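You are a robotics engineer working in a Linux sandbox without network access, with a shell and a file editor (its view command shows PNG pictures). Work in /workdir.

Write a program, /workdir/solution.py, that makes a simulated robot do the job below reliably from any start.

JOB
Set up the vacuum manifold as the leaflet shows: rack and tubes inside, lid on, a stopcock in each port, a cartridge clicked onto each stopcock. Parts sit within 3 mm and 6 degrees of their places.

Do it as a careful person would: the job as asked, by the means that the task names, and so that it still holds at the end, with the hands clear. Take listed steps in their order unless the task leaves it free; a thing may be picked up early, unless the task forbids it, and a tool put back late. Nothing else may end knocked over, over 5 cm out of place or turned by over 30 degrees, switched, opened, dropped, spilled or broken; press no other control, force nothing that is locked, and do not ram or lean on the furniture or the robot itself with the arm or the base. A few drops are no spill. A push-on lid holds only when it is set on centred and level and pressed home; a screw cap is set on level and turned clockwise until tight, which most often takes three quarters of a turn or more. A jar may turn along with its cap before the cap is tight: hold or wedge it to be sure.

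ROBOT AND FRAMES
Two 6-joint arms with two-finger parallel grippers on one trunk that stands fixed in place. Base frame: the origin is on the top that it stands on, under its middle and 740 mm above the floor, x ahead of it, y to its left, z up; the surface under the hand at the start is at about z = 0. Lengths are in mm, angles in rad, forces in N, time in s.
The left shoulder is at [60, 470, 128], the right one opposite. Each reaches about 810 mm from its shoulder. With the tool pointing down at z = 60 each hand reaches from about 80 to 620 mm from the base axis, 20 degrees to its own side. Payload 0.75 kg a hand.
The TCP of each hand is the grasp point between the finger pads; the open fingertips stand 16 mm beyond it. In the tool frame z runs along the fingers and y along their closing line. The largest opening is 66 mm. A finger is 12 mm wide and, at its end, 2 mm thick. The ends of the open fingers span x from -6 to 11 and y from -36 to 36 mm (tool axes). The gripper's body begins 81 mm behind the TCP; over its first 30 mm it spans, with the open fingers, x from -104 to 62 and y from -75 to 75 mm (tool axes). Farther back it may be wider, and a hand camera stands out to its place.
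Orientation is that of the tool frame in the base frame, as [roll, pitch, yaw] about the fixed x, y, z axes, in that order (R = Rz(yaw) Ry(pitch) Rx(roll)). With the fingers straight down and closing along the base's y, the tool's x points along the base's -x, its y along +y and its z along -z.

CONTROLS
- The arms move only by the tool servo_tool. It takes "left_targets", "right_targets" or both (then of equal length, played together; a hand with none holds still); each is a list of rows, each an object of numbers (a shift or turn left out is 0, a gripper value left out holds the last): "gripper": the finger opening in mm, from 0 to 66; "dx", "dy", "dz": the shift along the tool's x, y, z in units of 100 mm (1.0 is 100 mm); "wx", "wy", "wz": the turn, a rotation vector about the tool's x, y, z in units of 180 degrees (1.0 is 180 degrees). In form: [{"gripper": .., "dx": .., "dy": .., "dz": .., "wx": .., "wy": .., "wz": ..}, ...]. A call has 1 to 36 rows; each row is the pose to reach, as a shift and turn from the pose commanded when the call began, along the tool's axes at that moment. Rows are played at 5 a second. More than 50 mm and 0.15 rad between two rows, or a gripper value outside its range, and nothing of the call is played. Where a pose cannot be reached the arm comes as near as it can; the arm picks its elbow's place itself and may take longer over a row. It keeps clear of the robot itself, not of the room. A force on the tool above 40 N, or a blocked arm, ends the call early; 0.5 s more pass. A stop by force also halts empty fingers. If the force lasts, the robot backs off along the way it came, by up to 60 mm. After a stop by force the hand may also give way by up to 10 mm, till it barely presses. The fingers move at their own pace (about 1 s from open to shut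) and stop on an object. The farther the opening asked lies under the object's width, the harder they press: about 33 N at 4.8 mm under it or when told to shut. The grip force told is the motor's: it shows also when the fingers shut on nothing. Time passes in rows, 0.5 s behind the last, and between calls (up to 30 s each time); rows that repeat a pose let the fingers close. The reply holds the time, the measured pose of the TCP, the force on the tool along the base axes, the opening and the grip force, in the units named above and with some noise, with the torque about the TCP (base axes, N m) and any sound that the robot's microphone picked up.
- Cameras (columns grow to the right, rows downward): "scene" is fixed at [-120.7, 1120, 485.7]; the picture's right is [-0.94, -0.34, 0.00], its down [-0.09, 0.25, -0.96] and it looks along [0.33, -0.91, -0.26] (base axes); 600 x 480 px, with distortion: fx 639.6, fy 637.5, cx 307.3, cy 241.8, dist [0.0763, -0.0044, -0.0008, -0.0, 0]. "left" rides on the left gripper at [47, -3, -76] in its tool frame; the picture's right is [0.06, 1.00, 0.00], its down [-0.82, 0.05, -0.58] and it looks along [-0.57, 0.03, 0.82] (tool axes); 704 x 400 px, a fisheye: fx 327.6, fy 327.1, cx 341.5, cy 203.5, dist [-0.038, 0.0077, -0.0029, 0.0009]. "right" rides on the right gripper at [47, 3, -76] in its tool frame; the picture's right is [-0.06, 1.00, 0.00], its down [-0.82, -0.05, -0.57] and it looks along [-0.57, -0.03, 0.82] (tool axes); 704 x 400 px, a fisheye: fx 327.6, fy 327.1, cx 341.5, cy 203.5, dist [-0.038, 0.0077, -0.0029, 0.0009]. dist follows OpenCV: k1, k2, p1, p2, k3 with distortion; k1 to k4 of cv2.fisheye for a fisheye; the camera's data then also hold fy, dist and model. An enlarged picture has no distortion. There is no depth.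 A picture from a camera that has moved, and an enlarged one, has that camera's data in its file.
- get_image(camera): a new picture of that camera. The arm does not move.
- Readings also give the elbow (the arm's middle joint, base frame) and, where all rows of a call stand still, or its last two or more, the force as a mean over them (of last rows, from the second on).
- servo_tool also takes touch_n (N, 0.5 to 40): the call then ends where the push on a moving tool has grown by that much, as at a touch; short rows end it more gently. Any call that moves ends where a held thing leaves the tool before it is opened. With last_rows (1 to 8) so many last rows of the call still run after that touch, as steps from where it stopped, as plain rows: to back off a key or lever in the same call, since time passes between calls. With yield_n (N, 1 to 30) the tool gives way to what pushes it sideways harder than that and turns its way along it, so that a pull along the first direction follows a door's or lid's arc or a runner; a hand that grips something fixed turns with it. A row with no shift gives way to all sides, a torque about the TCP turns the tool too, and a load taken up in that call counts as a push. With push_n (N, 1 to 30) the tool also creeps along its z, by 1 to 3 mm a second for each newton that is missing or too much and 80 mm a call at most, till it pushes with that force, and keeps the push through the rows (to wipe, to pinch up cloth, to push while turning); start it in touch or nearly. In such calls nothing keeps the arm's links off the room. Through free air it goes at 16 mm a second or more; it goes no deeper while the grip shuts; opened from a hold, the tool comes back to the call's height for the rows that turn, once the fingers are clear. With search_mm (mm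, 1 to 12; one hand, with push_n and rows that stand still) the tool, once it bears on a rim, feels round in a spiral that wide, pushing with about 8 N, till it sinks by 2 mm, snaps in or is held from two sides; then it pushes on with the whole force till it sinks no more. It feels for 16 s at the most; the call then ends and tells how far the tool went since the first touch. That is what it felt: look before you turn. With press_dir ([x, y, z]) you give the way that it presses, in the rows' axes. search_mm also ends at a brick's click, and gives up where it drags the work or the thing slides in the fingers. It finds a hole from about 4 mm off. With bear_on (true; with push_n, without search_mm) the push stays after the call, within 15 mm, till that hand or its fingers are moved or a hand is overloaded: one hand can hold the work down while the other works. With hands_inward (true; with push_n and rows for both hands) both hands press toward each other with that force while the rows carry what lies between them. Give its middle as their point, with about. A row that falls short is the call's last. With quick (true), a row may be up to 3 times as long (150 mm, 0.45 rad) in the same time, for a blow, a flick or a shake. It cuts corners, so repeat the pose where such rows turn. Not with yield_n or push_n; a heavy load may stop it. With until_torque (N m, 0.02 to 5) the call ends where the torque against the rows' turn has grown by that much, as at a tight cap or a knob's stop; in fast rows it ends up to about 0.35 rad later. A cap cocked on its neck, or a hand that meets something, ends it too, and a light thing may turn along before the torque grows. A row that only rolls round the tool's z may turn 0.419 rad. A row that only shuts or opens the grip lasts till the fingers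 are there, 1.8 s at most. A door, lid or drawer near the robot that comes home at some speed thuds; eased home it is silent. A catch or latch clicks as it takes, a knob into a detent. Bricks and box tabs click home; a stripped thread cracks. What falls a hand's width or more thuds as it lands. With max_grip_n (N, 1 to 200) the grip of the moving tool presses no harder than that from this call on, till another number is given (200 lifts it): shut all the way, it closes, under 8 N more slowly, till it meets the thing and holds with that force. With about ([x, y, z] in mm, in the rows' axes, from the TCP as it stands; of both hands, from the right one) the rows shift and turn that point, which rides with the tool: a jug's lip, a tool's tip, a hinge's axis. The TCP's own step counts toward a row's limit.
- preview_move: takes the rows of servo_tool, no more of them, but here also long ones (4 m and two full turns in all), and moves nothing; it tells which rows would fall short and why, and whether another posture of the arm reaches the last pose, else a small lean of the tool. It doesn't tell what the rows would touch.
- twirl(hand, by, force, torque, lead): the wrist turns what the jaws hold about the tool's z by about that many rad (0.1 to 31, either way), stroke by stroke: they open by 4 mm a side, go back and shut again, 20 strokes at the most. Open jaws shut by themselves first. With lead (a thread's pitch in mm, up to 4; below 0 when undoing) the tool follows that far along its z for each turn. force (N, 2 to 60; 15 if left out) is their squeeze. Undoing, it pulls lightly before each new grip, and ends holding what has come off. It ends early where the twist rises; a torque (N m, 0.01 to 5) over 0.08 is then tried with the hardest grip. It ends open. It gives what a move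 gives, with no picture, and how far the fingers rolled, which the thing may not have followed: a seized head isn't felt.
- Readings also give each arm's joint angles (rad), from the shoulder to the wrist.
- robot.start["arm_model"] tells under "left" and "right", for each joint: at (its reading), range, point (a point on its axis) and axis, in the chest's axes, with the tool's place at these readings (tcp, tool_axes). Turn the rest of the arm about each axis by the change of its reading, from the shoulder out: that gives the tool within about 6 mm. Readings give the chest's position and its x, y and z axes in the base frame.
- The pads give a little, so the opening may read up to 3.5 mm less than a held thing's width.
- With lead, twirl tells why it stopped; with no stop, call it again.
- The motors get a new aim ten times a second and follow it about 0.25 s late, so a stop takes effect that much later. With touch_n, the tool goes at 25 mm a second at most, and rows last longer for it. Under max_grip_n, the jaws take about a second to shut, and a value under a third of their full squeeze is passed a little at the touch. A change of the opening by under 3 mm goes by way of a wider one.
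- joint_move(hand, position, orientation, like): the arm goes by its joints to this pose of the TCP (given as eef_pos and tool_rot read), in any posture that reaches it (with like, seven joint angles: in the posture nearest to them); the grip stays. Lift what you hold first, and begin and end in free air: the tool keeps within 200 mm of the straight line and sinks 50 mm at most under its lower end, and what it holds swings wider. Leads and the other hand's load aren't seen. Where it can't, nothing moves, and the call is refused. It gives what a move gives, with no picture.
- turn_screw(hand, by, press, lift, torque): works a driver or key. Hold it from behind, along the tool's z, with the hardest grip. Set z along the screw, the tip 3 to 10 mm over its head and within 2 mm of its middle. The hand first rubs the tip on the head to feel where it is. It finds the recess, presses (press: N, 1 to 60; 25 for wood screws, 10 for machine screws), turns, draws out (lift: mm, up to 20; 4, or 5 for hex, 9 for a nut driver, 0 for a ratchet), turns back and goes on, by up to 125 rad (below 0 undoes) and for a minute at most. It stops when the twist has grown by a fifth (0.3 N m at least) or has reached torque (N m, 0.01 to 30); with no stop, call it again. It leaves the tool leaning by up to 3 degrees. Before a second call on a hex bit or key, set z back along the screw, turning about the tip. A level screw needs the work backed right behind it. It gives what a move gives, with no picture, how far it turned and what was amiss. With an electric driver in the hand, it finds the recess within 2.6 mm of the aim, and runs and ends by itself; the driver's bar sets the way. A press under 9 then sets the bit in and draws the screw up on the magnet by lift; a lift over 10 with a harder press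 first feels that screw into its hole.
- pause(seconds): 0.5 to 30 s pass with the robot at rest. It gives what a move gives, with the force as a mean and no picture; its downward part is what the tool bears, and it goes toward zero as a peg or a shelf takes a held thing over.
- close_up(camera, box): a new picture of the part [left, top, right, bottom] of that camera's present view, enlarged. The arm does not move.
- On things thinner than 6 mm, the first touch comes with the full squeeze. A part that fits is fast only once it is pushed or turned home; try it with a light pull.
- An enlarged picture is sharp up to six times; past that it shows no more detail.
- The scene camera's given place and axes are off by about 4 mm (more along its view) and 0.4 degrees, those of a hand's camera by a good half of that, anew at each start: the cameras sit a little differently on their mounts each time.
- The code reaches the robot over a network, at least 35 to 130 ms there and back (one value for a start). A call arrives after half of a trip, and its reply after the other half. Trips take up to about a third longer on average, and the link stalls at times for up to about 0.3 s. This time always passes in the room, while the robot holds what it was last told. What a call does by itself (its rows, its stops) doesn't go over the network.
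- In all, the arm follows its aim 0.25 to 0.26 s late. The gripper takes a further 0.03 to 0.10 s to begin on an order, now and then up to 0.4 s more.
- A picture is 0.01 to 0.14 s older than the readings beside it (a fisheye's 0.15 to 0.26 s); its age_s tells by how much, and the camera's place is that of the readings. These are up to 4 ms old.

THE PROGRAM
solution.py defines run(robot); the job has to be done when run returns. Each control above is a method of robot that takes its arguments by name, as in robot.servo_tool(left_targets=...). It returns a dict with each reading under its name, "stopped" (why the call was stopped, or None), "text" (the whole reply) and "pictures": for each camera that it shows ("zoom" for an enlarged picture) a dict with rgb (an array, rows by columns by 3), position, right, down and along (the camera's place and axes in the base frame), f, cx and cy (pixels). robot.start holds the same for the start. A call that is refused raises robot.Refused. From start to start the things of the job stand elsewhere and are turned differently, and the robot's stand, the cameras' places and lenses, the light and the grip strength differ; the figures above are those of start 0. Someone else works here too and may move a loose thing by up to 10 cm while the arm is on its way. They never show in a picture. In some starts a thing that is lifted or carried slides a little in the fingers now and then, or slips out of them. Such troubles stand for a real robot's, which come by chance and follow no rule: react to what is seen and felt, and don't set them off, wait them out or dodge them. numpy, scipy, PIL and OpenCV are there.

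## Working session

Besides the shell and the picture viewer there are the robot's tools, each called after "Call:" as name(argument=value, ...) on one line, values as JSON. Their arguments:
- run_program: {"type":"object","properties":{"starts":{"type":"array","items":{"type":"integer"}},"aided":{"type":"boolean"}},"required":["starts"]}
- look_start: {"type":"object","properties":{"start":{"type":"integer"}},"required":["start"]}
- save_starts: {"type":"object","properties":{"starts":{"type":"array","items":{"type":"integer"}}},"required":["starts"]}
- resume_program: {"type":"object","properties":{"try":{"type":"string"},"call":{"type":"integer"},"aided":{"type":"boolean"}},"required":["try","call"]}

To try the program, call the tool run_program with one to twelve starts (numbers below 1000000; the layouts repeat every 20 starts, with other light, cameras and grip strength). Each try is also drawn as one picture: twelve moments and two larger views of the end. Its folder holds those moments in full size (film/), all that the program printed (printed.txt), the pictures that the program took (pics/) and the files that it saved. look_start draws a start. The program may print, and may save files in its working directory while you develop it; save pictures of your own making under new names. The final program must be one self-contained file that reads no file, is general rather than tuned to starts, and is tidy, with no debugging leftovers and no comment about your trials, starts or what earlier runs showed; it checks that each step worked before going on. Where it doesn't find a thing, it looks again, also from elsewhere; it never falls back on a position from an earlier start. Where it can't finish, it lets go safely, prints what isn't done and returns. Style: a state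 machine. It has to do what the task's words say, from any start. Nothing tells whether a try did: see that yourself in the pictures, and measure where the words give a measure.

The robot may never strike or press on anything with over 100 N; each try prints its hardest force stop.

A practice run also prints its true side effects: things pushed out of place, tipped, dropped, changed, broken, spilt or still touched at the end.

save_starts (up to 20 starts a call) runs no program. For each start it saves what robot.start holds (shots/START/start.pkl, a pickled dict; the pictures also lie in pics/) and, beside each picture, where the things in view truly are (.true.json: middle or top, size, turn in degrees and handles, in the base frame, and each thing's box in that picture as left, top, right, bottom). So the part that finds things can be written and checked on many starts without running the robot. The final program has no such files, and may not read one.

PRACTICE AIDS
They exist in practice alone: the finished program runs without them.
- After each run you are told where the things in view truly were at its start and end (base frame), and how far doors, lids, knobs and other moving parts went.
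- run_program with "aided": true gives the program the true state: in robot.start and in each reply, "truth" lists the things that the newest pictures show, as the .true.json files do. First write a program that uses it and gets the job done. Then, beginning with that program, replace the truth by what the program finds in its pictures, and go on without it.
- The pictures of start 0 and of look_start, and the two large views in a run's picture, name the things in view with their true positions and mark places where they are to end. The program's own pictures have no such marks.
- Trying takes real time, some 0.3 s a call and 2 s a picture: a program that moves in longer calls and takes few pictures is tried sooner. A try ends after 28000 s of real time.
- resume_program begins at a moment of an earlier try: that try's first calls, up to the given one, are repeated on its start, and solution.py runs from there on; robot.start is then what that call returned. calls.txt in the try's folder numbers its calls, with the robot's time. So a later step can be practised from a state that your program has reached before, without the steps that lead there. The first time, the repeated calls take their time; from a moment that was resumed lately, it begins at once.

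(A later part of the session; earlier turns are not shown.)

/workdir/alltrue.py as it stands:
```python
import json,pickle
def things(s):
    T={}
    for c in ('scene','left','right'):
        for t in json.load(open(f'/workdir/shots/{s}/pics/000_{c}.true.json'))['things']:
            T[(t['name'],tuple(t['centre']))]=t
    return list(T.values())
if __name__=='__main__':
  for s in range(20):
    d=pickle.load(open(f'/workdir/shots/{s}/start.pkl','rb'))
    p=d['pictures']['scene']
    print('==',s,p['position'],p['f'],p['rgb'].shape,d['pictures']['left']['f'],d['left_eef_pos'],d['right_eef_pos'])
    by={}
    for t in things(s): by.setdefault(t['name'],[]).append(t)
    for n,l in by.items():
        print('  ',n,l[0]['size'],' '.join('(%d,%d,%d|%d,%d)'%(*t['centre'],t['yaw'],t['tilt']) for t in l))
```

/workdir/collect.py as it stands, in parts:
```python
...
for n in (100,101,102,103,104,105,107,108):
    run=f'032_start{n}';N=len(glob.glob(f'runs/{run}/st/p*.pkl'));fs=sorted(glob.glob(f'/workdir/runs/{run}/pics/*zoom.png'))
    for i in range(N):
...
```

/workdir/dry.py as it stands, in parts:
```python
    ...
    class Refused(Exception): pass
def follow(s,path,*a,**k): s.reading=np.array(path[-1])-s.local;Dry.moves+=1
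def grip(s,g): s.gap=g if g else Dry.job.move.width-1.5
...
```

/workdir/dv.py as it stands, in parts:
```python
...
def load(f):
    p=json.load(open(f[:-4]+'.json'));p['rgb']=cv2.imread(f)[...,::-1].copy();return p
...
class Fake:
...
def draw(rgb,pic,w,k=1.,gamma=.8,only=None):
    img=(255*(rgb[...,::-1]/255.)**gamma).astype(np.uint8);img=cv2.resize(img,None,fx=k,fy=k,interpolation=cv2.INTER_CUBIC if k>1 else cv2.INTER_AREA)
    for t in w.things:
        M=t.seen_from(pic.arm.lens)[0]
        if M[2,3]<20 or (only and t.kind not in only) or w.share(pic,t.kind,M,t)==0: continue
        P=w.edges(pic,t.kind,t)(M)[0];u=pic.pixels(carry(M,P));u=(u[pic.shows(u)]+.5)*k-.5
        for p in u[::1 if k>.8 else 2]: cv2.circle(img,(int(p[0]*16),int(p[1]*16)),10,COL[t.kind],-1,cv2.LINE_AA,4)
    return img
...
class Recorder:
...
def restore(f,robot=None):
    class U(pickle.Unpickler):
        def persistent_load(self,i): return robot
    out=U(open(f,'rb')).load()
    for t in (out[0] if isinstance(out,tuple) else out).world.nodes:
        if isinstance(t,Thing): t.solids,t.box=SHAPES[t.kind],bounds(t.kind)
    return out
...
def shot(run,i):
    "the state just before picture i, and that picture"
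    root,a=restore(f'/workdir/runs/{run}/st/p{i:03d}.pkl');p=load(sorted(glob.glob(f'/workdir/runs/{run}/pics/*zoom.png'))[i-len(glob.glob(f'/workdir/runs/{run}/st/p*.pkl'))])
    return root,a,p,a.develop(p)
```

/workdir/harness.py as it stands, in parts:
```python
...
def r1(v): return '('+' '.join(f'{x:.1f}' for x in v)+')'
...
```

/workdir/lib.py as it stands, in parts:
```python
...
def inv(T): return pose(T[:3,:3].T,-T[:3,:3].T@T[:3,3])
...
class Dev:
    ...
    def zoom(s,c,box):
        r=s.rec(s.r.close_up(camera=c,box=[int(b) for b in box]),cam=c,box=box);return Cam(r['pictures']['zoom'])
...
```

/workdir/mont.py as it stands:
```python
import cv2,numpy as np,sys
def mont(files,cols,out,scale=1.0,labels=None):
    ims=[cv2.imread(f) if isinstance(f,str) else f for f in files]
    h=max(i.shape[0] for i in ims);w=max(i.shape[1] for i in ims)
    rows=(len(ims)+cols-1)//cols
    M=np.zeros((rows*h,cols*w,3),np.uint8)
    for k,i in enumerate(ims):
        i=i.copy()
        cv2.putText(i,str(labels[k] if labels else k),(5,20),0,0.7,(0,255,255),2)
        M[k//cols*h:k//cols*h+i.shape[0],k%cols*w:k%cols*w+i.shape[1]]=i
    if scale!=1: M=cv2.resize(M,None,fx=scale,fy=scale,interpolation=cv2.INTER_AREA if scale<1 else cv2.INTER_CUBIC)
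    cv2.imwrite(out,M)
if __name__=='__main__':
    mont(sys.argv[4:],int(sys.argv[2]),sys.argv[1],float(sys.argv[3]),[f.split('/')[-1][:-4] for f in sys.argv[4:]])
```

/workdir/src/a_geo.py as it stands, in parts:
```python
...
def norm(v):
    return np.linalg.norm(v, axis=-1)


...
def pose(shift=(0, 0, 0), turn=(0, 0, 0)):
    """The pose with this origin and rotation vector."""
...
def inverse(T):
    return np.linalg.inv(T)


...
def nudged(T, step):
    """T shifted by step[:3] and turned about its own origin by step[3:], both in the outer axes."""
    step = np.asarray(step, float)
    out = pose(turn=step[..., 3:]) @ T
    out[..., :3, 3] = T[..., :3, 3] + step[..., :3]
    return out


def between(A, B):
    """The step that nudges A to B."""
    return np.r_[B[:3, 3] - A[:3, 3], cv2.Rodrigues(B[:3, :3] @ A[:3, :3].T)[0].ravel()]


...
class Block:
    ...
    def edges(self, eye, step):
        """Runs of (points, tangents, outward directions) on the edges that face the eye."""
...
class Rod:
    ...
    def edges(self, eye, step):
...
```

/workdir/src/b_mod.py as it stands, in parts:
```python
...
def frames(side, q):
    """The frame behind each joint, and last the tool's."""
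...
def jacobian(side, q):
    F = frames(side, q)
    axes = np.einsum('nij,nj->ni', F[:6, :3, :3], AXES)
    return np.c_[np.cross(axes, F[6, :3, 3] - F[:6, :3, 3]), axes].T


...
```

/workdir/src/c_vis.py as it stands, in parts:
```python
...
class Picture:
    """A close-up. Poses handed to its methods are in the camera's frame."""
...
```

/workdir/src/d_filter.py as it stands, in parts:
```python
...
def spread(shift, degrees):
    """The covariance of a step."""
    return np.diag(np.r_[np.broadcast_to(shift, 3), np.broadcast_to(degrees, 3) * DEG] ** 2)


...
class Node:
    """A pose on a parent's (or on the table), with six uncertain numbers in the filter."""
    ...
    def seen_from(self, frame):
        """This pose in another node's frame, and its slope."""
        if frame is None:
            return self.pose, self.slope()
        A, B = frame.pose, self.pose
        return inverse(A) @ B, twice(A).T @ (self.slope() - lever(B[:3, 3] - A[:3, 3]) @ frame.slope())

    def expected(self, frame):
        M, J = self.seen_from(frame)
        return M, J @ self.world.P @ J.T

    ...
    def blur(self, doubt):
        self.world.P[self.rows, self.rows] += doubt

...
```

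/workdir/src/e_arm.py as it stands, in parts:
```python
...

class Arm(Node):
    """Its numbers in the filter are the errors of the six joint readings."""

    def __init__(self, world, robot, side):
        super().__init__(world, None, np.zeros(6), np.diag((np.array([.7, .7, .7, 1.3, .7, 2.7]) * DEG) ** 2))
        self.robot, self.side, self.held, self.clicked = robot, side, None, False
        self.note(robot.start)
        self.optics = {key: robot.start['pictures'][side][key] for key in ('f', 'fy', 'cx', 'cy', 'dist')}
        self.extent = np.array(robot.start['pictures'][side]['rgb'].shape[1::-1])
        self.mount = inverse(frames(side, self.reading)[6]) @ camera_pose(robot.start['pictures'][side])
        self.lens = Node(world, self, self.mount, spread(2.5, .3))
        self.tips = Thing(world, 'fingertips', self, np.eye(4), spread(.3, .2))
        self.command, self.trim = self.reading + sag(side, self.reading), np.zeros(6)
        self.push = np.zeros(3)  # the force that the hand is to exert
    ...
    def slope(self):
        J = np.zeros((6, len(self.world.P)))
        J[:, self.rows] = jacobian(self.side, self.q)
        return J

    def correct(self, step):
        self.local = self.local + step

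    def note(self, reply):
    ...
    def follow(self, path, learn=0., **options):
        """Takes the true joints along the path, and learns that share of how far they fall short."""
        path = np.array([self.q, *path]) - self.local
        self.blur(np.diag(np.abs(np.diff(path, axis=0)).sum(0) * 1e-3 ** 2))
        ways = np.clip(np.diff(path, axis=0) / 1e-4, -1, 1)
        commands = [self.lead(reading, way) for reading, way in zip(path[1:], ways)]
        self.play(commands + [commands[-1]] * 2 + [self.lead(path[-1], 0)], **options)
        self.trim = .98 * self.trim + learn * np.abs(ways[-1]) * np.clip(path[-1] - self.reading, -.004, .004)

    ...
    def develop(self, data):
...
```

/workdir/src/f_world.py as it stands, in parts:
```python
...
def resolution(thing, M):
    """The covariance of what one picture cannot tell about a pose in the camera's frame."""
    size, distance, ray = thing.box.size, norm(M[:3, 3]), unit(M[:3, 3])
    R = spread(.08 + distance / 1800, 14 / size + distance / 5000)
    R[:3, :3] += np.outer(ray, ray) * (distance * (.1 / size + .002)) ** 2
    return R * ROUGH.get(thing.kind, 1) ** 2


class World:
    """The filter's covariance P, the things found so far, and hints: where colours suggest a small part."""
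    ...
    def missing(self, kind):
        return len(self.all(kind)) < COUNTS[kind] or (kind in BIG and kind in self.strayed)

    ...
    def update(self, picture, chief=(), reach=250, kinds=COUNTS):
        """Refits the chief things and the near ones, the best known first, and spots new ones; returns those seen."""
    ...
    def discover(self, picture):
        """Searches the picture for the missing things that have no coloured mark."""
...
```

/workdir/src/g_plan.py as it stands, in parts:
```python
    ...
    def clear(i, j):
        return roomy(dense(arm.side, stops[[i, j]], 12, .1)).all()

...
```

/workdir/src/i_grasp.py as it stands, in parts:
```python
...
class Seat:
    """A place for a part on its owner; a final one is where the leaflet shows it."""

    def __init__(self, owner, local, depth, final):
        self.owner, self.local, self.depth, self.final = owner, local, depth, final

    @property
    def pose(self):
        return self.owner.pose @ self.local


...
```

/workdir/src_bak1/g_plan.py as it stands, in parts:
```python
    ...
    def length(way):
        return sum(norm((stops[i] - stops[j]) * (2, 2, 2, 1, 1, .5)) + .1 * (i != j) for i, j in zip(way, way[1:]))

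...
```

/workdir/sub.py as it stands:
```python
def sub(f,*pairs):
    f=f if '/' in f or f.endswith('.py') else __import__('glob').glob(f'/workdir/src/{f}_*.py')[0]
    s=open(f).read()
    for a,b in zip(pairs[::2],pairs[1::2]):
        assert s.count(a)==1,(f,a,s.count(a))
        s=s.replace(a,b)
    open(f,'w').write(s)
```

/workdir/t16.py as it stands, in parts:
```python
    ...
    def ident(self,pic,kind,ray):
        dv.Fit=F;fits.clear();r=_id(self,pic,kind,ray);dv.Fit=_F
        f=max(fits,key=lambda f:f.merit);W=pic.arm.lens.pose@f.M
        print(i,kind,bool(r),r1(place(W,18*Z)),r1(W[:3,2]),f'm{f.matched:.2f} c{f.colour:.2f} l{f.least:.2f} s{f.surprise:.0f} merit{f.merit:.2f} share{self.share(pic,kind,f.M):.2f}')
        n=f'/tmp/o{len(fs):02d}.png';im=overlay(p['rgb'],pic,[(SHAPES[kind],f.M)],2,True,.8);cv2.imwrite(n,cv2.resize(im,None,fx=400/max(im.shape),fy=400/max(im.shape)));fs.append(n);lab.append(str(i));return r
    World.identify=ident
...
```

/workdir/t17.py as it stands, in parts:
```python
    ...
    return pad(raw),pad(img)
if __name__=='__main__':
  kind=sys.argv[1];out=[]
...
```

View /workdir/v/a.png

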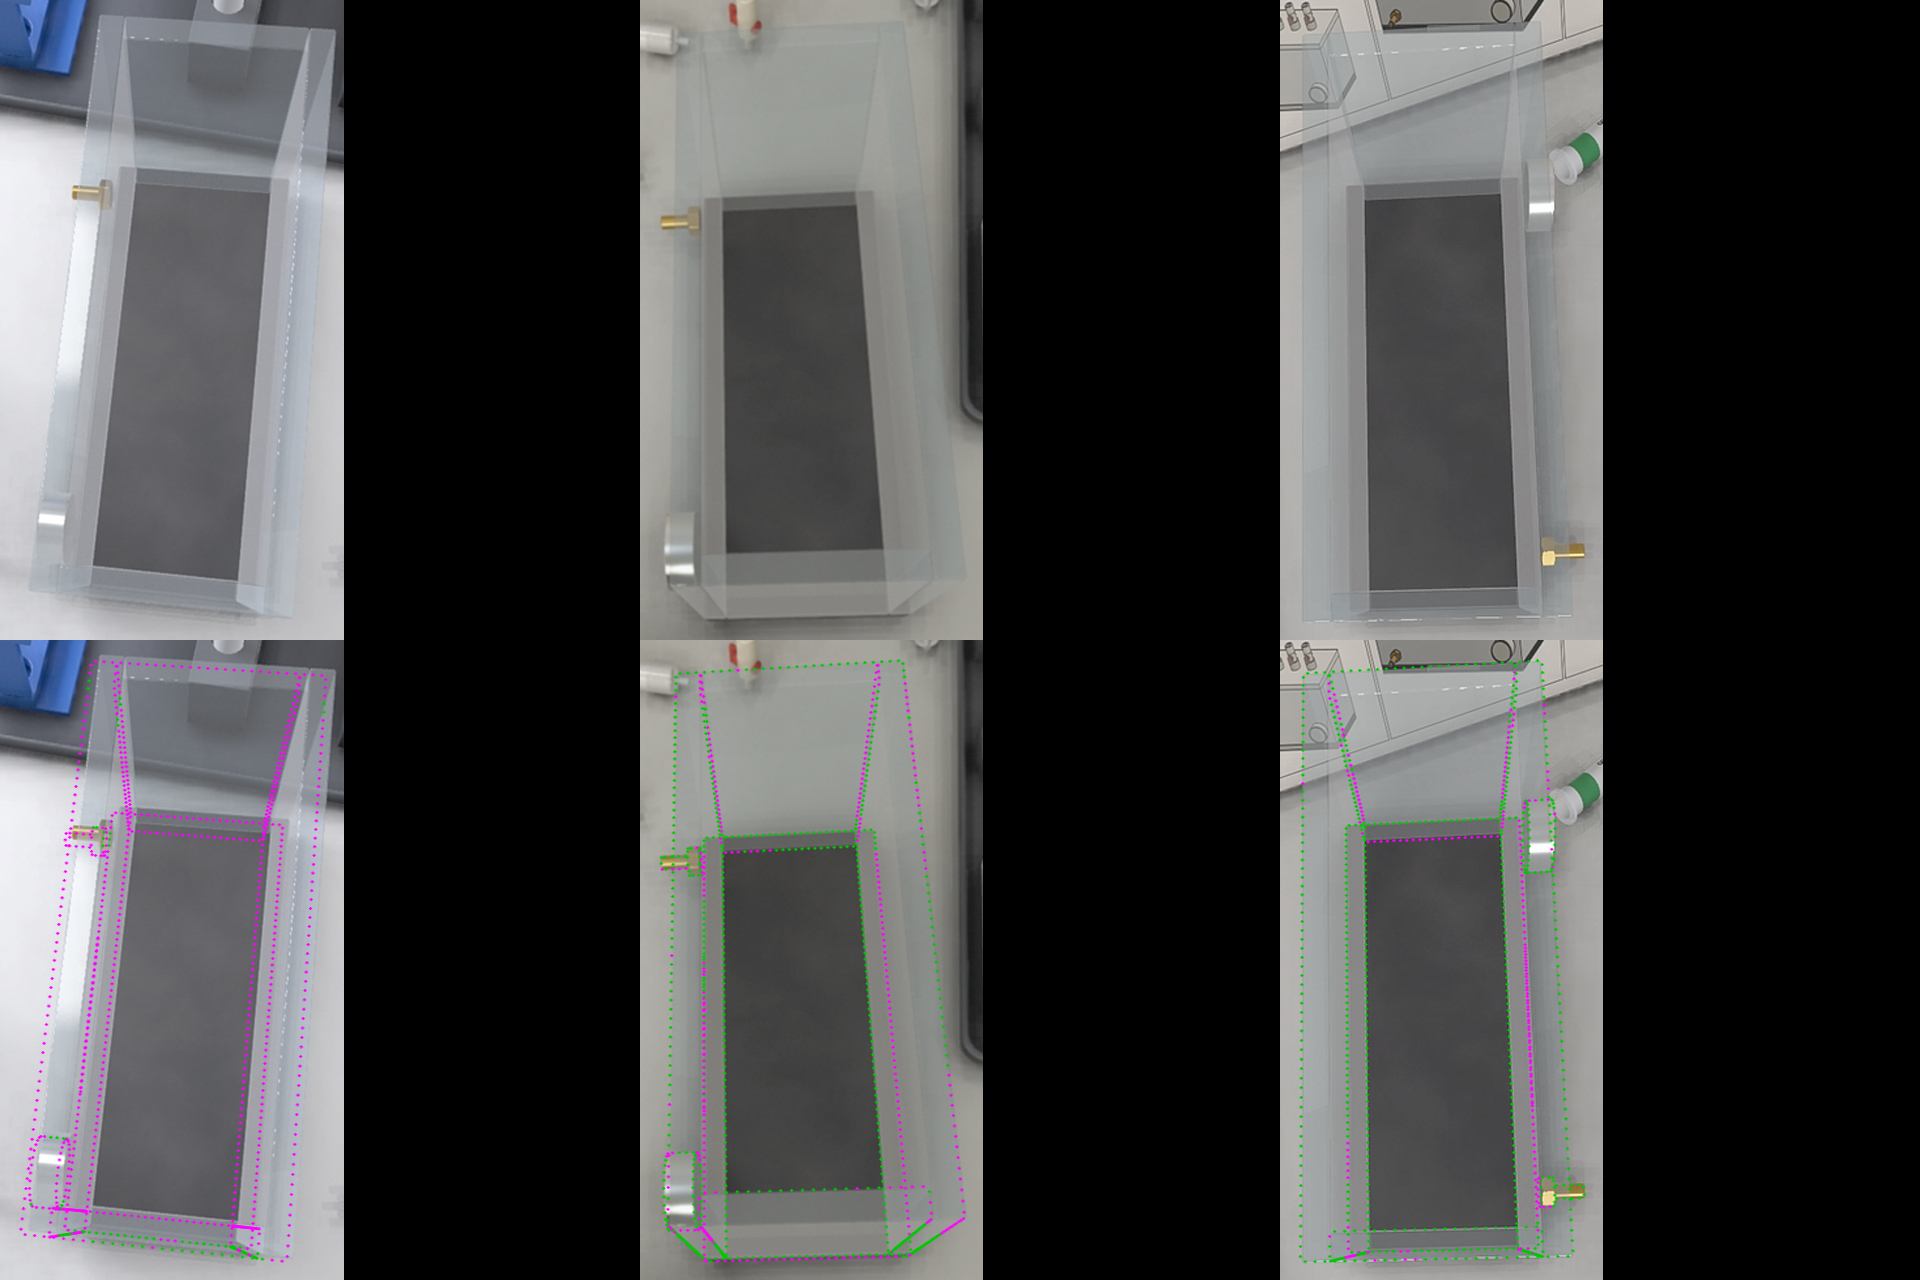

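```bash
cd /workdir; grep -n 'p2[0-3] ' runs/032_start100/log.txt | cut -c1-170; cat > t19.py <<'E'
from harness import *
run=sys.argv[1];i=int(sys.argv[2]);kind=sys.argv[3]
job,a,p,pic=shot(run,i);w=job.world;t=w.the(kind)
_obs=Node.observe
def obs(s,frame,M,H,pull=0,floor=0):
    M0,S=s.expected(frame);T0=t.seen_from(a.lens)[0];_obs(s,frame,M,H,pull,floor)
    print(s.kind,'innov',r1(between(M0,M)[:3]),r1(between(M0,M)[3:]/DEG),'sd',r1(np.sqrt(np.diag(S))[:3]),r1(np.sqrt(np.diag(S))[3:]/DEG),'left',r1(between(s.seen_from(frame)[0],M)[:3]),'tank moves',r1(between(T0,t.seen_from(a.lens)[0])[:3]))
Node.observe=obs
class R: notes=[];n=0;root=None;save=lambda *a:0
Recorder.me=R
w.update(pic,[t],400);print(R.notes);print(r1(a.local/DEG),r1(between(a.mount,a.lens.local)[:3]),r1(between(a.mount,a.lens.local)[3:]/DEG))
E
python t19.py 032_start100 21 tank
```

```text
18:c47 p20 158s search 
19:c48 p20 161s search leafl+7 tT+7 stopc+8
20:c50 p21 161s search 
22:c50 p21 161s choose 
23:c50 p21 172s inspect leafl+10 pT+7 tank-5(c0.7l0.4s10) lid+7 rack+7 cartr+8 stopc+7 stopc+7
24:c53 p22 172s choose 
25:c53 p22 178s inspect leafl+8 pT+7 tank+7 lid-5(c0.5l0.3s0) rack+7 tube+10 tube+9 cartr+8 cartr-6(c0.6l0.4s0) stopc+7
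26:c55 p23 178s choose == rack at (171.3 280.7 52.6) left cost 2.4 tilt 0 seat (0.0 0.0 14.5) 
27:c55 p23 193s approach (0.6 1.0 70.7)(0.0 0.1 -0.0) gap 24.4 tT+8 tank+9 rack+10
leaflet innov (2.3 0.4 -1.3) (0.3 0.2 0.7) sd (2.9 2.9 1.9) (0.3 0.3 1.1) left (1.4 0.1 -0.9) tank moves (0.3 0.0 -0.2)
parts tray innov (0.2 -1.0 -0.4) (0.0 0.1 0.3) sd (1.6 1.1 1.2) (0.3 0.3 0.2) left (0.1 -0.7 -0.5) tank moves (0.2 -0.2 -0.1)
lid innov (1.9 -2.3 0.5) (0.0 0.1 0.5) sd (3.3 3.1 1.5) (0.4 0.6 2.0) left (0.0 -0.1 -0.0) tank moves (0.3 -0.1 -0.0)
rack innov (3.3 -3.0 -1.4) (0.1 0.0 -0.2) sd (3.6 3.2 2.0) (0.4 0.5 2.0) left (0.0 0.0 -0.1) tank moves (0.7 -0.3 -0.8)
cartridge innov (1.4 -1.9 -0.5) (0.1 -0.6 0.8) sd (3.3 4.8 5.2) (0.5 5.5 5.4) left (0.0 -0.0 0.0) tank moves (0.1 -0.1 -0.1)
stopcock innov (0.5 -2.9 0.6) (3.0 -1.6 1.7) sd (5.5 5.1 4.2) (10.9 11.0 10.9) left (0.0 -0.0 -0.0) tank moves (0.1 -0.2 0.0)
stopcock innov (1.6 -1.2 0.9) (-0.1 2.4 -0.1) sd (4.8 4.7 4.4) (10.9 10.9 10.9) left (0.0 -0.0 0.0) tank moves (0.1 -0.0 -0.0)
['leafl+10', 'pT+7', 'tank-6(c0.7l0.4s2)', 'lid+7', 'rack+7', 'cartr+8', 'stopc+7', 'stopc+7']
(0.8 0.1 0.3 -0.4 -2.2 5.3) (-1.6 -0.4 -0.6) (-0.5 0.2 -0.2)
```

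```bash
cd /workdir; python - <<'E'
from harness import *
for n in (100,101,102,103,104,105,107,108):
    run=f'032_start{n}';N=len(glob.glob(f'runs/{run}/st/p*.pkl'))
    for k in (0,1):
        o=f'{n} {k} '
        for i in (9,24,60,N-12):
            job,a=restore(f'/workdir/runs/{run}/st/p{i:03d}.pkl');a=job.arms[k];o+=r1(a.local/DEG)+' '
        print(o,r1(between(a.mount,a.lens.local)[:3]),r1(between(a.mount,a.lens.local)[3:]/DEG))
E
```

```text
100 0 (0.3 -0.0 -0.2 1.2 1.4 -3.5) (0.2 0.1 -0.3 1.1 1.3 -3.5) (0.2 -0.2 0.2 1.2 1.1 -3.4) (0.1 -0.1 0.1 1.1 1.1 -3.4)  (-0.9 0.9 -2.7) (-0.0 0.1 0.1)
100 1 (0.5 0.3 -0.1 -0.2 -2.2 4.8) (0.7 0.1 0.3 -0.4 -2.2 5.3) (0.7 0.1 0.2 -0.5 -2.2 5.3) (0.7 0.1 0.2 -0.5 -2.2 5.3)  (-1.4 -0.5 -0.5) (-0.6 0.2 -0.2)
101 0 (1.3 -0.6 0.3 -3.6 -0.4 0.6) (1.2 -0.5 0.1 -3.6 -0.4 0.5) (1.3 -0.4 0.4 -3.6 -0.7 0.5) (1.3 -0.5 0.2 -3.5 -0.6 0.6)  (2.5 -0.5 -3.5) (-0.0 -0.0 -0.2)
101 1 (-0.0 -0.3 0.3 0.1 -1.0 1.0) (0.0 -0.3 0.3 0.1 -1.0 1.1) (-0.1 -0.4 0.5 0.1 -1.0 0.9) (-0.1 -0.4 0.6 -0.0 -1.2 1.2)  (0.5 -1.1 -0.2) (-0.1 -0.1 0.0)
102 0 (-0.2 -0.1 -0.0 0.3 -0.0 -0.6) (-0.1 -0.2 0.0 0.3 0.0 -0.7) (-0.2 -0.1 0.2 0.4 -0.2 -0.8) (-0.2 -0.2 0.2 0.3 -0.2 -0.8)  (-0.2 0.6 0.2) (-0.2 -0.0 -0.3)
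102 1 (0.0 -0.2 0.0 -0.2 0.1 0.5) (0.1 -0.3 0.1 -0.3 0.0 0.4) (0.2 0.1 -0.2 -0.4 0.0 0.5) (0.2 0.1 -0.2 -0.4 0.1 0.5)  (1.7 -1.0 -3.6) (0.1 0.1 -0.0)
103 0 (-0.0 -0.0 -0.3 -0.6 -0.4 -2.3) (-0.1 -0.1 -0.1 -0.6 -0.6 -2.2) (-0.0 -0.1 -0.0 -0.7 -0.5 -2.2) (0.1 -0.0 -0.1 -0.8 -0.6 -2.4)  (-1.4 -1.2 1.3) (-0.0 0.2 0.1)
103 1 (-0.1 0.1 -0.0 -0.4 0.5 0.7) (-0.1 0.2 -0.1 -0.5 0.5 0.7) (-0.1 0.2 -0.1 -0.5 0.5 0.7) (-0.2 0.1 -0.0 -0.4 0.5 0.5)  (0.4 -0.5 -2.3) (0.1 0.1 0.1)
104 0 (-1.5 0.3 -0.4 3.7 -0.7 3.0) (-1.6 0.1 -0.0 3.7 -0.9 3.0) (-1.6 0.0 0.1 3.7 -0.9 3.2) (-1.8 0.1 0.1 3.7 -1.0 2.9)  (2.3 -0.7 0.4) (0.1 -0.1 0.0)
104 1 (0.5 -0.5 0.7 -1.3 0.2 -0.2) (0.2 -0.4 0.2 -1.5 0.8 -0.5) (0.1 -0.3 0.1 -1.5 0.9 -0.6) (0.3 -0.1 -0.1 -1.5 1.2 -0.5)  (1.4 -0.3 0.1) (-0.2 -0.1 -0.1)
105 0 (-0.2 0.0 -0.1 1.6 1.2 -1.8) (-0.2 -0.0 0.0 1.5 1.2 -1.8) (-0.3 -0.0 0.0 1.5 1.2 -1.8) (-0.2 0.0 0.0 1.4 1.1 -1.7)  (0.6 -0.9 -0.1) (0.0 0.0 -0.0)
105 1 (0.2 -0.2 -0.1 -0.6 0.3 1.4) (0.4 -0.2 -0.1 -0.8 0.6 1.6) (0.3 -0.1 -0.2 -0.8 0.6 1.6) (0.4 -0.1 -0.1 -0.8 0.5 1.6)  (0.6 0.1 -1.5) (-0.2 0.1 -0.0)
107 0 (0.2 -0.2 0.2 -0.5 -0.6 2.8) (0.3 -0.3 0.2 -0.6 -0.6 2.9) (0.3 -0.2 0.2 -0.6 -0.7 2.9) (0.3 -0.3 0.2 -0.7 -0.7 3.1)  (0.5 -1.3 1.9) (0.2 -0.1 0.0)
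107 1 (-0.3 -0.1 -0.0 0.8 -0.7 1.7) (-0.0 -0.4 0.3 0.6 -0.9 1.7) (-0.2 -0.2 0.3 0.6 -0.9 1.7) (-0.1 -0.1 0.0 0.8 -0.7 1.9)  (0.0 -1.2 -0.5) (-0.1 0.1 0.0)
108 0 (0.0 -0.4 0.7 -0.0 0.3 -0.3) (0.8 -0.4 0.6 -0.1 0.2 -0.3) (0.5 -0.3 0.7 0.1 0.1 -0.3) (0.7 0.0 0.1 -0.1 0.3 -0.6)  (-2.6 -0.4 0.7) (-0.0 -0.2 0.0)
108 1 (0.3 -0.1 -0.4 -2.4 -1.1 -2.2) (1.8 0.0 -0.3 -3.2 -2.2 -1.8) (1.8 0.1 -0.4 -3.2 -2.1 -1.6) (1.9 0.3 -0.4 -3.5 -2.2 -1.8)  (-0.8 -2.0 2.7) (-0.1 0.1 -0.0)
```

```bash
cd /workdir; python - <<'E'
from sub import sub
sub('e',"np.array([.7, .7, .7, 1.3, .7, 2.7])","np.array([.9, .4, .4, 2, 1.3, 2.7])")
sub('b','''    """The elbow-up joint angles for a tool pose; not a number beyond the arm's length."""''','''    """The elbow-up joint angles for a tool pose; beyond its length the arm is stretched out."""''',
"np.arccos(np.where(np.abs(cos) < 1, cos, np.nan))","np.arccos(np.clip(cos, -1, 1))",
"LOWEST = np.array([-2.9, -1.7, .25,","LOWEST = np.array([-2.9, -1.7, .42,")
E
cat > replay.py <<'E'
"replays the survey and search pictures of a run through the present vision code"
from harness import *
import re
class R: notes=[];n=0;root=None;save=lambda *a:0
def replay(run,verbose=False,each=None):
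    lines=[l.split() for l in open(f'runs/{run}/log.txt') if re.match(r'c\d+ p\d+',l)];states={}
    for a,b in zip(lines,lines[1:]):
        if a[3]=='approach': break
        for i in range(int(a[1][1:]),int(b[1][1:])): states[i]=a[3]
    N=len(glob.glob(f'runs/{run}/st/p*.pkl'));fs=sorted(glob.glob(f'/workdir/runs/{run}/pics/*zoom.png'))
    job=Job(Fake(int(run.split('start')[1])));w=job.world;Recorder.me=R;when={}
    for i,name in states.items():
        old=restore(f'/workdir/runs/{run}/st/p{i:03d}.pkl')[1];a=job.arms[old.side=='right']
        if a.optics!=old.optics: a.optics,a.mount=old.optics,old.mount;a.lens.local=old.mount
        a.blur(np.diag(1.5*np.abs(old.reading-a.reading)*1e-6));a.gap=old.gap;R.notes.clear();p=load(fs[i-N]);pic=a.develop(p)
        if each: each(i,name,w,pic,p)
        if name=='survey': w.update(pic,(),900,[k for k in BIG if not w.missing(k)]);w.discover(pic)
        else: w.update(pic,w.all('tank')*(name=='inspect'),380)
        for k in BIG:
            if w.the(k): when.setdefault(k,i)
        if verbose: print(i,name,' '.join(R.notes))
    print(run,when,[len(w.all(k)) for k in MARKS],flush=True)
    return job
if __name__=='__main__':
    for r in sys.argv[1:]:
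        if r!='v': replay(r if '_' in r else '032_start'+r,'v' in sys.argv)
E
export OMP_NUM_THREADS=1; (time python replay.py v 100 | grep -E 'tank|032' | cut -c1-170) & (python replay.py v 105 | grep -E 'tank|032' | cut -c1-170 > /tmp/r105); wait; cat /tmp/r105
```

```text
Traceback (most recent call last):
Traceback (most recent call last):
  File "/workdir/replay.py", line 26, in <module>
    if r!='v': replay(r if '_' in r else '032_start'+r,'v' in sys.argv)
               ~~~~~~^^^^^^^^^^^^^^^^^^^^^^^^^^^^^^^^^^^^^^^^^^^^^^^^^^
  File "/workdir/replay.py", line 14, in replay
    if a.optics!=old.optics: a.optics,a.mount=old.optics,old.mount;a.lens.local=old.mount
       ^^^^^^^^^^^^^^^^^^^^
ValueError: The truth value of an array with more than one element is ambiguous. Use a.any() or a.all()
  File "/workdir/replay.py", line 26, in <module>
    if r!='v': replay(r if '_' in r else '032_start'+r,'v' in sys.argv)
               ~~~~~~^^^^^^^^^^^^^^^^^^^^^^^^^^^^^^^^^^^^^^^^^^^^^^^^^^
  File "/workdir/replay.py", line 14, in replay
    if a.optics!=old.optics: a.optics,a.mount=old.optics,old.mount;a.lens.local=old.mount
       ^^^^^^^^^^^^^^^^^^^^
ValueError: The truth value of an array with more than one element is ambiguous. Use a.any() or a.all()

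real	0m1.389s
user	0m1.224s
sys	0m0.129s
```

```bash
cd /workdir; sed -i "s/if a.optics!=old.optics: a.optics,a.mount=old.optics,old.mount;a.lens.local=old.mount/a.optics=old.optics/" replay.py
export OMP_NUM_THREADS=1; (time python replay.py v 100 | grep -E 'tank|032' | cut -c1-170) & (python replay.py v 105 | grep -E 'tank|032' | cut -c1-170 > /tmp/r105); wait; cat /tmp/r105
```

```text
2 survey finge*+10 leafl+8 pT-4(c0.4l0.1s10) tank-1(c0.1l0.1s11) lid-5(c0.5l0.3s17)
3 survey finge*+9 leafl+7 tT-5(c0.5l0.2s6) pT-5(c0.5l0.1s2) tank+9 lid+8 rack+9
4 survey leafl+8 tT-1(c0.1l0.1s0) pT+6 tank+7 lid+9
5 survey tT+8 tank+9 rack+10
6 survey leafl+8 tT+8 tank+9 rack+10
7 survey leafl+8 pT+8 tank+8 lid+6
10 search leafl+7 pT+6 tank+8
16 search pT+7 tank+7 lid+9
21 inspect leafl+10 pT+8 tank-6(c0.7l0.4s8) lid+7 cartr+6 stopc+8 stopc+6
22 inspect leafl+8 pT+8 tank+7 lid-5(c0.5l0.3s0) cartr+8 cartr+8 stopc+7
032_start100 {'tube tray': 0, 'parts tray': 0, 'rack': 0, 'lid': 0, 'tank': 1, 'leaflet': 1} [5, 6]
1 survey finge*+9 tT+7 pT+8 tank+6 lid+9 rack+9
2 survey finge*+10 leafl-2(c0.2l0.1s3) tT+7 pT+9 tank-3(c0.3l0.1s6) lid+7
5 survey tT+6 pT+8 tank+7 lid+7 rack+9
7 survey leafl+7 tT+7 pT+8 tank+8 rack+9
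8 survey leafl+8 tT+8 pT+7 tank+6 lid+9 rack+9
9 survey leafl+8 tT+9 pT+8 tank+7 rack+9
10 survey leafl+7 tT+8 pT+7 tank+6 lid+10
12 survey leafl+8 tT+8 tank+8 rack+8
14 survey leafl+7 pT+7 tank+6 lid+8
16 survey leafl+8 tT+8 pT+7 tank+7
17 survey leafl+7 tT+6 pT+7 tank+7 rack+7
18 survey leafl+9 tT+8 tank+8 rack+9
19 survey leafl+7 tT+6 pT+8 tank+7 rack-5(c0.3l0.3s0)
20 survey leafl+7 tT+6 pT+7 tank+9
21 survey leafl+8 tT+8 tank+8 rack+10
23 survey leafl+7 tT+8 pT+7 tank+8 lid+9 rack+9
25 survey tT+9 tank+8 rack+10
33 search tank+6
39 survey leafl+7 tT+7 pT+8 tank+7 lid+8 rack+8
41 survey leafl+7 tT+8 pT+9 tank+9 rack-5(c0.4l0.6s0)
45 survey leafl+7 pT+6 tank+7
46 survey leafl+8 tT+7 tank+8 rack+8
47 inspect leafl+8 pT+7 tank+7 lid+7 stopc+9
48 inspect leafl+8 pT+8 tank+6 lid+7 stopc+7
032_start105 {'tube tray': 0, 'parts tray': 0, 'rack': 0, 'lid': 0, 'tank': 0, 'leaflet': 1} [5, 5]
real	0m45.277s
user	0m44.222s
sys	0m0.624s
```

```bash
cd /workdir; cat > gather.py <<'E'
"free fits of the big things in the first pictures of each run"
from replay import *
World.spot=lambda s,p:[]
for n in sys.argv[1:]:
    meas=[];cur={}
    _obs=Node.observe
    def each(i,name,w,pic,p):
        pic.arm.blur(np.diag([.002**2]*6));cur.update(i=i,pic=pic,w=w)
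    def obs(s,frame,M,H,pull=0,floor=0):
        if s.kind in('rack','lid','tank','tube tray','parts tray','tube') and cur:
            pic=cur['pic'];f=Fit(pic,cur['w'].edges(pic,s.kind,s),M,M,spread(4,1),(4,3,3))
            if f.matched>.65: meas.append(dict(i=cur['i'],side=pic.arm.side,q=pic.arm.reading,kind=s.kind,id=cur['w'].things.index(s),M=f.M,H=f.H,R=resolution(s,f.M),m=f.matched))
        _obs(s,frame,M,H,pull,floor)
    Node.observe=obs
    job=replay('032_start'+n,each=each);Node.observe=_obs
    pickle.dump((meas,[t.pose for t in job.world.things],[(a.local,a.lens.local,a.mount) for a in job.arms]),open(f'/tmp/meas{n}.pkl','wb'));print(len(meas))
E
export OMP_NUM_THREADS=1; python gather.py 100 101 102 103 & python gather.py 104 105 107 108; wait
```

```text
032_start100 {'tube tray': 0, 'parts tray': 0, 'rack': 0, 'lid': 0, 'tank': 0, 'leaflet': 1} [0, 0]
032_start104 {'tube tray': 0, 'parts tray': 0, 'lid': 0, 'tank': 0, 'rack': 1, 'leaflet': 2} [0, 0]
30
032_start101 {'tube tray': 0, 'lid': 0, 'tank': 0, 'rack': 1, 'leaflet': 1, 'parts tray': 3} [0, 0]
46
032_start105 {'tube tray': 0, 'parts tray': 0, 'rack': 0, 'lid': 0, 'tank': 0, 'leaflet': 1} [0, 0]
46
032_start102 {'tube tray': 0, 'parts tray': 0, 'rack': 0, 'lid': 0, 'leaflet': 1, 'tank': 11} [0, 0]
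101
032_start107 {'tube tray': 0, 'parts tray': 0, 'rack': 0, 'lid': 0, 'leaflet': 2, 'tank': 4} [0, 0]
50
032_start103 {'tube tray': 0, 'rack': 0, 'tank': 0, 'lid': 2, 'parts tray': 3, 'leaflet': 3} [0, 0]
37
47
032_start108 {'tube tray': 0, 'parts tray': 0, 'rack': 0, 'tank': 0, 'leaflet': 0, 'lid': 2} [0, 0]
48
```

```bash
cd /workdir; cat > bun2.py <<'E'
from dv import *
from scipy.optimize import least_squares
def solve(n,terms,verbose=False):
    meas,poses,arms=pickle.load(open(f'/tmp/meas{n}.pkl','rb'));ids=sorted({m['id'] for m in meas})
    for m in meas:
        C=np.linalg.inv(m['H']+1e-3*np.diag([1,1,1,1e3,1e3,1e3]))+m['R'];m['L']=np.linalg.cholesky(np.linalg.inv(C)).T;m['sag']=sag(m['side'],m['q']);m['k']=int(m['side']=='right')
    sd={'q':np.array([.9,.4,.4,2,1.3,2.7])*DEG,'lens':np.r_[[2.5]*3,[.3*DEG]*3],'flex':np.ones(6),'lash':np.ones(6)*.003,'sin':np.ones(6)*.01,'cos':np.ones(6)*.01,'base':np.r_[[2]*3,[.3*DEG]*3],'f':np.array([.01,.01,.01,.01,1e-6,1e-6])}
    names=['q','lens']+terms;prior=np.concatenate([sd[t] for _ in (0,1) for t in names]);K=len(prior);kinds={m['id']:m['kind'] for m in meas}
    tp=np.concatenate([np.r_[30,30,3,.01,.01,.3] if kinds[i] in('rack','lid','tube') else np.r_[30,30,.2,.001,.001,.3] for i in ids])
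    Q=np.array([m['q'] for m in meas]);SG=np.array([m['sag'] for m in meas]);k=np.array([m['k'] for m in meas]);idx=np.array([ids.index(m['id']) for m in meas]);P0=np.array([poses[i] for i in ids]);L=np.array([m['L'] for m in meas]);MM=np.array([m['M'] for m in meas])
    def res(x,raw=False):
        A=(x[:K]*prior).reshape(2,len(names),6);g=lambda t:A[k,names.index(t)] if t in names else np.zeros((len(k),6))
        q=Q+g('q')+g('flex')*SG+g('lash')*np.tanh(SG/.001)+g('sin')*np.sin(Q)+g('cos')*np.cos(Q)
        T=frames('left',q)[6];T[k==1,1,3]-=940;S=pose(np.array(list(SHOULDERS.values()),float)[k]);T=nudged(S,g('base'))@inverse(S)@T
        C=T@nudged(np.array([arms[j][2] for j in k]),g('lens'));M=inverse(C)@nudged(P0,(x[K:]*tp).reshape(-1,6))[idx]
        D=MM[:,:3,:3]@M[:,:3,:3].transpose(0,2,1);Mt=M[:,:3,3].copy();f=g('f');th=np.arctan2(norm(Mt[:,:2]),Mt[:,2])[:,None];Mt[:,:2]*=1+f[:,:2]+f[:,2:3]*th**2;Mt*=1-f[:,3:4]
        e=np.c_[MM[:,:3,3]-Mt,D[:,2,1],D[:,0,2],D[:,1,0]]
        return e if raw else np.r_[np.einsum('nij,nj->ni',L,e).ravel(),x]
    r=least_squares(res,np.zeros(K+len(tp)),loss='soft_l1',f_scale=2,max_nfev=25);e=res(r.x,True);fine=np.array([m['kind'] in('rack','lid','tank') for m in meas])
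    if verbose:
        for t in terms: print(n,t,*[r1(v*(1 if t=='flex' else 1000)) for v in (r.x[:K]*prior).reshape(2,len(names),6)[:,names.index(t)]])
    return 2*r.cost/len(meas)/6,np.sqrt((e[fine,:3]**2).sum(1).mean()),e,meas
def r1(v): return '('+' '.join(f'{x:.1f}' for x in v)+')'
if __name__=='__main__':
  for terms in ([],['flex'],['lash'],['sin','cos'],['base'],['f'],['flex','lash','sin','cos','base','f']):
    o=[solve(n,terms)[:2] for n in (100,101,102,103,104,105,107,108)];print(terms,np.array(o)[:,0],np.array(o)[:,1],flush=True)
E
python bun2.py
```

```text
[] [0.72 0.33 0.32 0.3  0.82 0.24 0.27 0.33] [5.32 1.69 1.46 1.14 2.65 1.44 1.36 0.95]
['flex'] [0.71 0.32 0.31 0.28 0.68 0.23 0.26 0.32] [5.18 1.63 1.5  1.07 2.32 1.41 1.38 0.94]
['lash'] [0.71 0.32 0.3  0.29 0.61 0.23 0.25 0.33] [5.24 1.68 1.37 1.11 2.11 1.39 1.3  0.93]
['sin', 'cos'] [0.61 0.22 0.27 0.25 0.31 0.2  0.17 0.3 ] [5.46 1.29 1.31 1.05 1.34 1.4  1.12 0.96]
['base'] [0.64 0.23 0.29 0.28 0.78 0.21 0.25 0.32] [5.42 1.28 1.46 1.08 2.85 1.52 1.35 0.96]
['f'] [0.68 0.24 0.31 0.29 0.7  0.23 0.27 0.32] [4.91 1.24 1.63 1.15 2.53 1.46 1.37 0.9 ]
['flex', 'lash', 'sin', 'cos', 'base', 'f'] [0.5  0.17 0.24 0.21 0.23 0.17 0.15 0.28] [4.7  1.26 1.45 1.01 1.62 1.49 1.17 0.94]
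```

```bash
cd /workdir; python - <<'E'
from bun2 import *
for n in (101,102,103,104,105,107,108): solve(n,['sin','cos'],True)
c,r,e,meas=solve(100,['sin','cos'],True)
for m,x in zip(meas,e): print(m['i'],m['side'][0],m['kind'],round(m['m'],2),r1(x[:3]),r1(x[3:]/DEG)) if norm(x[:3])>2.5 or m['kind']=='tank' else 0
E
```

```text
101 sin (4.3 8.4 1.6 0.3 -0.9 2.9) (2.0 0.2 4.9 -2.0 -0.6 2.5)
101 cos (6.1 -7.3 0.9 -3.8 3.0 1.1) (-3.3 -4.9 2.2 3.8 2.4 1.3)
102 sin (-6.0 -3.0 -2.8 1.6 2.6 2.2) (-5.8 2.2 -3.8 -3.2 -3.9 -0.0)
102 cos (0.8 -1.4 3.0 -2.7 -2.3 4.7) (-3.0 -1.7 -1.3 7.2 2.3 -0.2)
103 sin (-0.6 1.6 -1.9 2.5 -1.9 -0.3) (-4.6 6.3 -3.7 -0.8 11.2 2.1)
103 cos (0.1 2.8 -2.1 0.8 6.3 1.9) (-3.2 -0.2 -1.9 0.3 -1.9 -3.8)
104 sin (-0.1 -2.1 -0.5 -0.1 -1.2 2.0) (3.7 -1.7 6.1 -7.4 21.3 -4.7)
104 cos (-1.0 0.3 -1.9 4.8 1.6 -2.2) (9.9 -0.0 2.5 22.5 5.8 -0.2)
105 sin (-0.5 -0.2 -3.9 0.1 -6.8 -0.9) (0.5 5.2 6.0 0.6 8.9 -0.9)
105 cos (-1.3 0.3 -0.1 -5.5 -0.5 -0.5) (1.2 -2.4 -1.2 -2.3 -2.8 -0.2)
107 sin (1.2 -1.8 -3.9 -3.7 15.8 6.3) (0.3 -4.6 -1.6 -3.9 1.0 5.5)
107 cos (-3.0 -2.1 -5.1 -3.4 2.4 0.0) (1.3 2.7 2.8 3.6 -0.4 0.5)
108 sin (-1.1 -3.3 5.4 3.7 -0.0 1.2) (1.8 -3.3 -3.3 1.1 -4.7 -4.3)
108 cos (-0.5 -1.6 3.3 2.3 -1.3 0.7) (-1.5 -2.1 -0.5 -8.6 2.6 -0.7)
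100 sin (-1.5 -1.9 -2.9 4.9 5.2 -6.1) (-0.4 0.8 4.0 6.4 -4.8 -1.9)
100 cos (-2.7 0.8 3.8 5.0 2.2 -0.0) (-8.3 3.2 6.4 -12.0 -0.5 2.8)
0 l parts tray 0.88 (0.9 1.8 3.3) (0.1 -0.4 -0.0)
0 l lid 0.85 (5.8 -10.7 14.3) (0.7 2.3 -0.8)
1 l parts tray 0.85 (1.0 4.5 2.0) (-0.2 -0.1 0.2)
3 r tank 0.88 (0.5 -0.3 1.3) (-0.2 -0.1 -0.1)
3 r lid 0.69 (0.6 -0.6 7.2) (-0.3 -0.4 -0.1)
4 r parts tray 0.71 (-0.6 -1.0 2.9) (-0.8 0.2 0.1)
4 r tank 0.8 (-0.6 -0.2 1.6) (-0.2 0.2 -0.1)
6 l tank 0.86 (0.4 -0.5 0.8) (-0.3 0.5 -0.3)
7 r tank 0.78 (0.0 -0.2 2.4) (-1.3 0.2 0.1)
7 r lid 0.74 (1.1 3.7 0.4) (-0.3 -0.7 -0.0)
9 r parts tray 0.87 (0.8 -1.7 2.1) (-0.7 -0.4 0.1)
12 r parts tray 1.0 (-2.6 -1.7 0.9) (0.1 -0.7 -0.3)
16 l tank 0.72 (-0.7 0.7 1.7) (0.3 -0.5 0.2)
20 l tube tray 0.67 (-0.2 -0.6 2.5) (-0.3 -0.5 -0.2)
21 r parts tray 0.85 (1.3 2.7 -1.8) (-0.7 -0.1 0.2)
22 r tank 0.76 (-0.3 0.3 -1.2) (0.3 -0.3 0.0)
```

```bash
cd /workdir; python - <<'E'
from sub import sub
sub('e','''class Arm(Node):
    """Its numbers in the filter are the errors of the six joint readings."""

    def __init__(self, world, robot, side):
        super().__init__(world, None, np.zeros(6), np.diag((np.array([.9, .4, .4, 2, 1.3, 2.7]) * DEG) ** 2))
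''','''class JointErrors(Node):
    """Six numbers in the filter, one for each joint reading."""

    def __init__(self, world, degrees):
        super().__init__(world, None, np.zeros(6), np.diag((np.array(degrees) * DEG) ** 2))

    def correct(self, step):
        self.local = self.local + step


class Arm(JointErrors):
    """A joint reading is off by a constant, and by a wave over the joint's turn."""

    def __init__(self, world, robot, side):
        super().__init__(world, (.9, .4, .4, 2, 1.3, 2.7))
        self.waves = {wave: JointErrors(world, (.3, .25, .25, .5, .5, .4)) for wave in (np.sin, np.cos)}
''','''    @property
    def q(self):
        return self.reading + self.local
''','''    def error(self, reading):
        return self.local + sum(wave(reading) * height.local for wave, height in self.waves.items())

    @property
    def q(self):
        return self.reading + self.error(self.reading)
''','''        J[:, self.rows] = jacobian(self.side, self.q)
        return J

    def correct(self, step):
        self.local = self.local + step
''','''        J[:, self.rows] = jacobian(self.side, self.q)
        for wave, height in self.waves.items():
            J[:, height.rows] = J[:, self.rows] * wave(self.reading)
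        return J
''','''        path = np.array([self.q, *path]) - self.local
''','''        path = np.array([self.q, *path])
        path = path - self.error(path - self.error(path))
''')
sub('dry.py','s.reading=np.array(path[-1])-s.local','s.reading=np.array(path[-1])')
sub('dv.py','''        if isinstance(t,Thing): t.solids''','''        if isinstance(t,Arm) and not hasattr(t,'waves'): t.waves={}
        if isinstance(t,Thing): t.solids''')
sub('replay.py',"        if verbose: print","        tally.update(n[:2]+('+' if '+' in n else '-') for n in R.notes)\n        if verbose: print","when={}","when={};tally=Counter()","[len(w.all(k)) for k in MARKS],","[len(w.all(k)) for k in MARKS],' '.join(f\"{k}{tally[k+'+']}/{tally[k+'-']}\" for k in('le','tT','pT','ta','li','ra','st','ca')),","print(run,when,","print(run,list(when.values()),")
E
export OMP_NUM_THREADS=1; python replay.py v 100 101 102 103 > /tmp/ra & python replay.py v 104 105 107 108 > /tmp/rb; wait; cat /tmp/ra /tmp/rb | grep -E '^032|(tank|lid|rack)-' | cut -c1-150
```

```text
2 survey finge*+10 leafl+8 pT-3(c0.3l0.2s12) tank-2(c0.2l0.0s12) lid-5(c0.5l0.3s16)
21 inspect leafl+10 pT+8 tank-6(c0.7l0.4s10) lid+7 cartr+8 stopc-6(c0.5l0.4s1)
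22 inspect leafl+8 pT+7 tank+7 lid-5(c0.5l0.3s0) cartr+8 cartr+6
032_start100 [0, 0, 0, 0, 0, 1] [4, 6] le10/2 tT4/2 pT11/3 ta9/2 li7/2 ra3/0 st2/1 ca4/0
6 survey leafl+7 tT+9 pT+9 tank+8 rack-3(c0.0l0.3s0)
10 search pT+6 tank-5(c0.5l0.4s0)
13 search tank-5(c0.5l0.5s1) rack+8
17 search tank-5(c0.5l0.4s0) rack+7 cartr+9
032_start101 [1, 1, 1, 1, 2, 3] [4, 6] le8/0 tT4/0 pT11/1 ta8/3 li7/0 ra10/1 st3/0 ca4/0
032_start102 [0, 0, 0, 0, 1, 1] [5, 6] le9/2 tT11/0 pT17/1 ta10/0 li13/0 ra7/0 st0/0 ca1/0
13 search pT+8 tank-5(c0.5l0.3s7) lid+9
032_start103 [0, 0, 0, 0, 0, 3] [5, 6] le6/1 tT5/0 pT12/1 ta11/1 li9/0 ra5/0 st5/0 ca3/0
16 search pT+7 tank-6(c0.6l0.4s0) lid+6 stopc+8
032_start104 [0, 0, 0, 0, 1, 2] [6, 6] le6/1 tT6/1 pT13/3 ta10/1 li9/0 ra3/0 st2/0 ca7/0
2 survey finge*+10 leafl+6 tT+8 tank+8 lid+8 rack-5(c0.3l0.4s0)
13 survey leafl+7 tT+7 rack-4(c0.2l0.5s0)
19 survey leafl+7 tT+6 pT+9 tank+9 rack-5(c0.3l0.5s0)
41 survey leafl+7 tT+8 pT+9 tank+8 rack-5(c0.4l0.6s0)
032_start105 [0, 0, 0, 1, 1, 2] [5, 5] le29/4 tT22/0 pT28/2 ta23/0 li16/0 ra15/4 st4/0 ca3/0
6 survey leafl+7 tT+9 pT+8 tank+9 lid-5(c0.5l0.4s1) rack+8
7 survey leafl+8 tT+6 pT+8 tank+10 lid-5(c0.5l0.3s1) rack+9
8 survey tT+7 pT+6 tank+8 lid-2(c0.2l0.2s0) rack+9
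17 search tank-5(c0.5l0.4s1) stopc+7
032_start107 [0, 0, 0, 1, 2, 3] [6, 6] le10/1 tT10/0 pT12/3 ta11/1 li0/3 ra8/0 st3/0 ca5/0
6 survey finge*+10 leafl-6(c0.6l0.1s0) tT+8 pT+8 tank+8 lid-4(c0.4l0.6s0) rack+8
15 search pT+10 tank-6(c1.0l0.5s1) stopc+9
032_start108 [0, 0, 0, 0, 0, 1] [5, 5] le5/2 tT8/1 pT16/5 ta9/1 li6/1 ra7/0 st6/0 ca4/0
```

```bash
cd /workdir; cat > t20.py <<'E'
from replay import *
World.spot=lambda s,p:[]
out=[];lab=[]
for a_ in sys.argv[1:]:
    n,ii=a_.split(':');ii=list(map(int,ii.split(',')));last={}
    class Done(Exception): pass
    def each(i,name,w,pic,p):
        if i-1 in ii: out.append(last['img']());lab.append(f'{n}:{i-1}')
        if i>max(ii): raise Done
    _upd,_dis=World.update,World.discover
    def keep(w,pic): img=draw(pic.rgb,pic,w,.9,only=BIG);last['img']=lambda:img
    def upd(s,pic,*a): r=_upd(s,pic,*a);keep(s,pic);return r
    def dis(s,pic): _dis(s,pic);keep(s,pic)
    _init=Picture.__init__
    def init(s,d,a): _init(s,d,a);s.rgb=d['rgb']
    World.update,World.discover,Picture.__init__=upd,dis,init
    try: replay(n if '_' in n else '032_start'+n,each=each)
    except Done: pass
    World.update,World.discover,Picture.__init__=_upd,_dis,_init
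fs=[]
for im in out: fs.append(f'/tmp/o{len(fs):02d}.png');cv2.imwrite(fs[-1],im)
mont(fs,3,'v/a.png',1,lab)
E
python t20.py 100:0,2,21 107:1,6 108:6 >/dev/null
```

```text
(no output)
```

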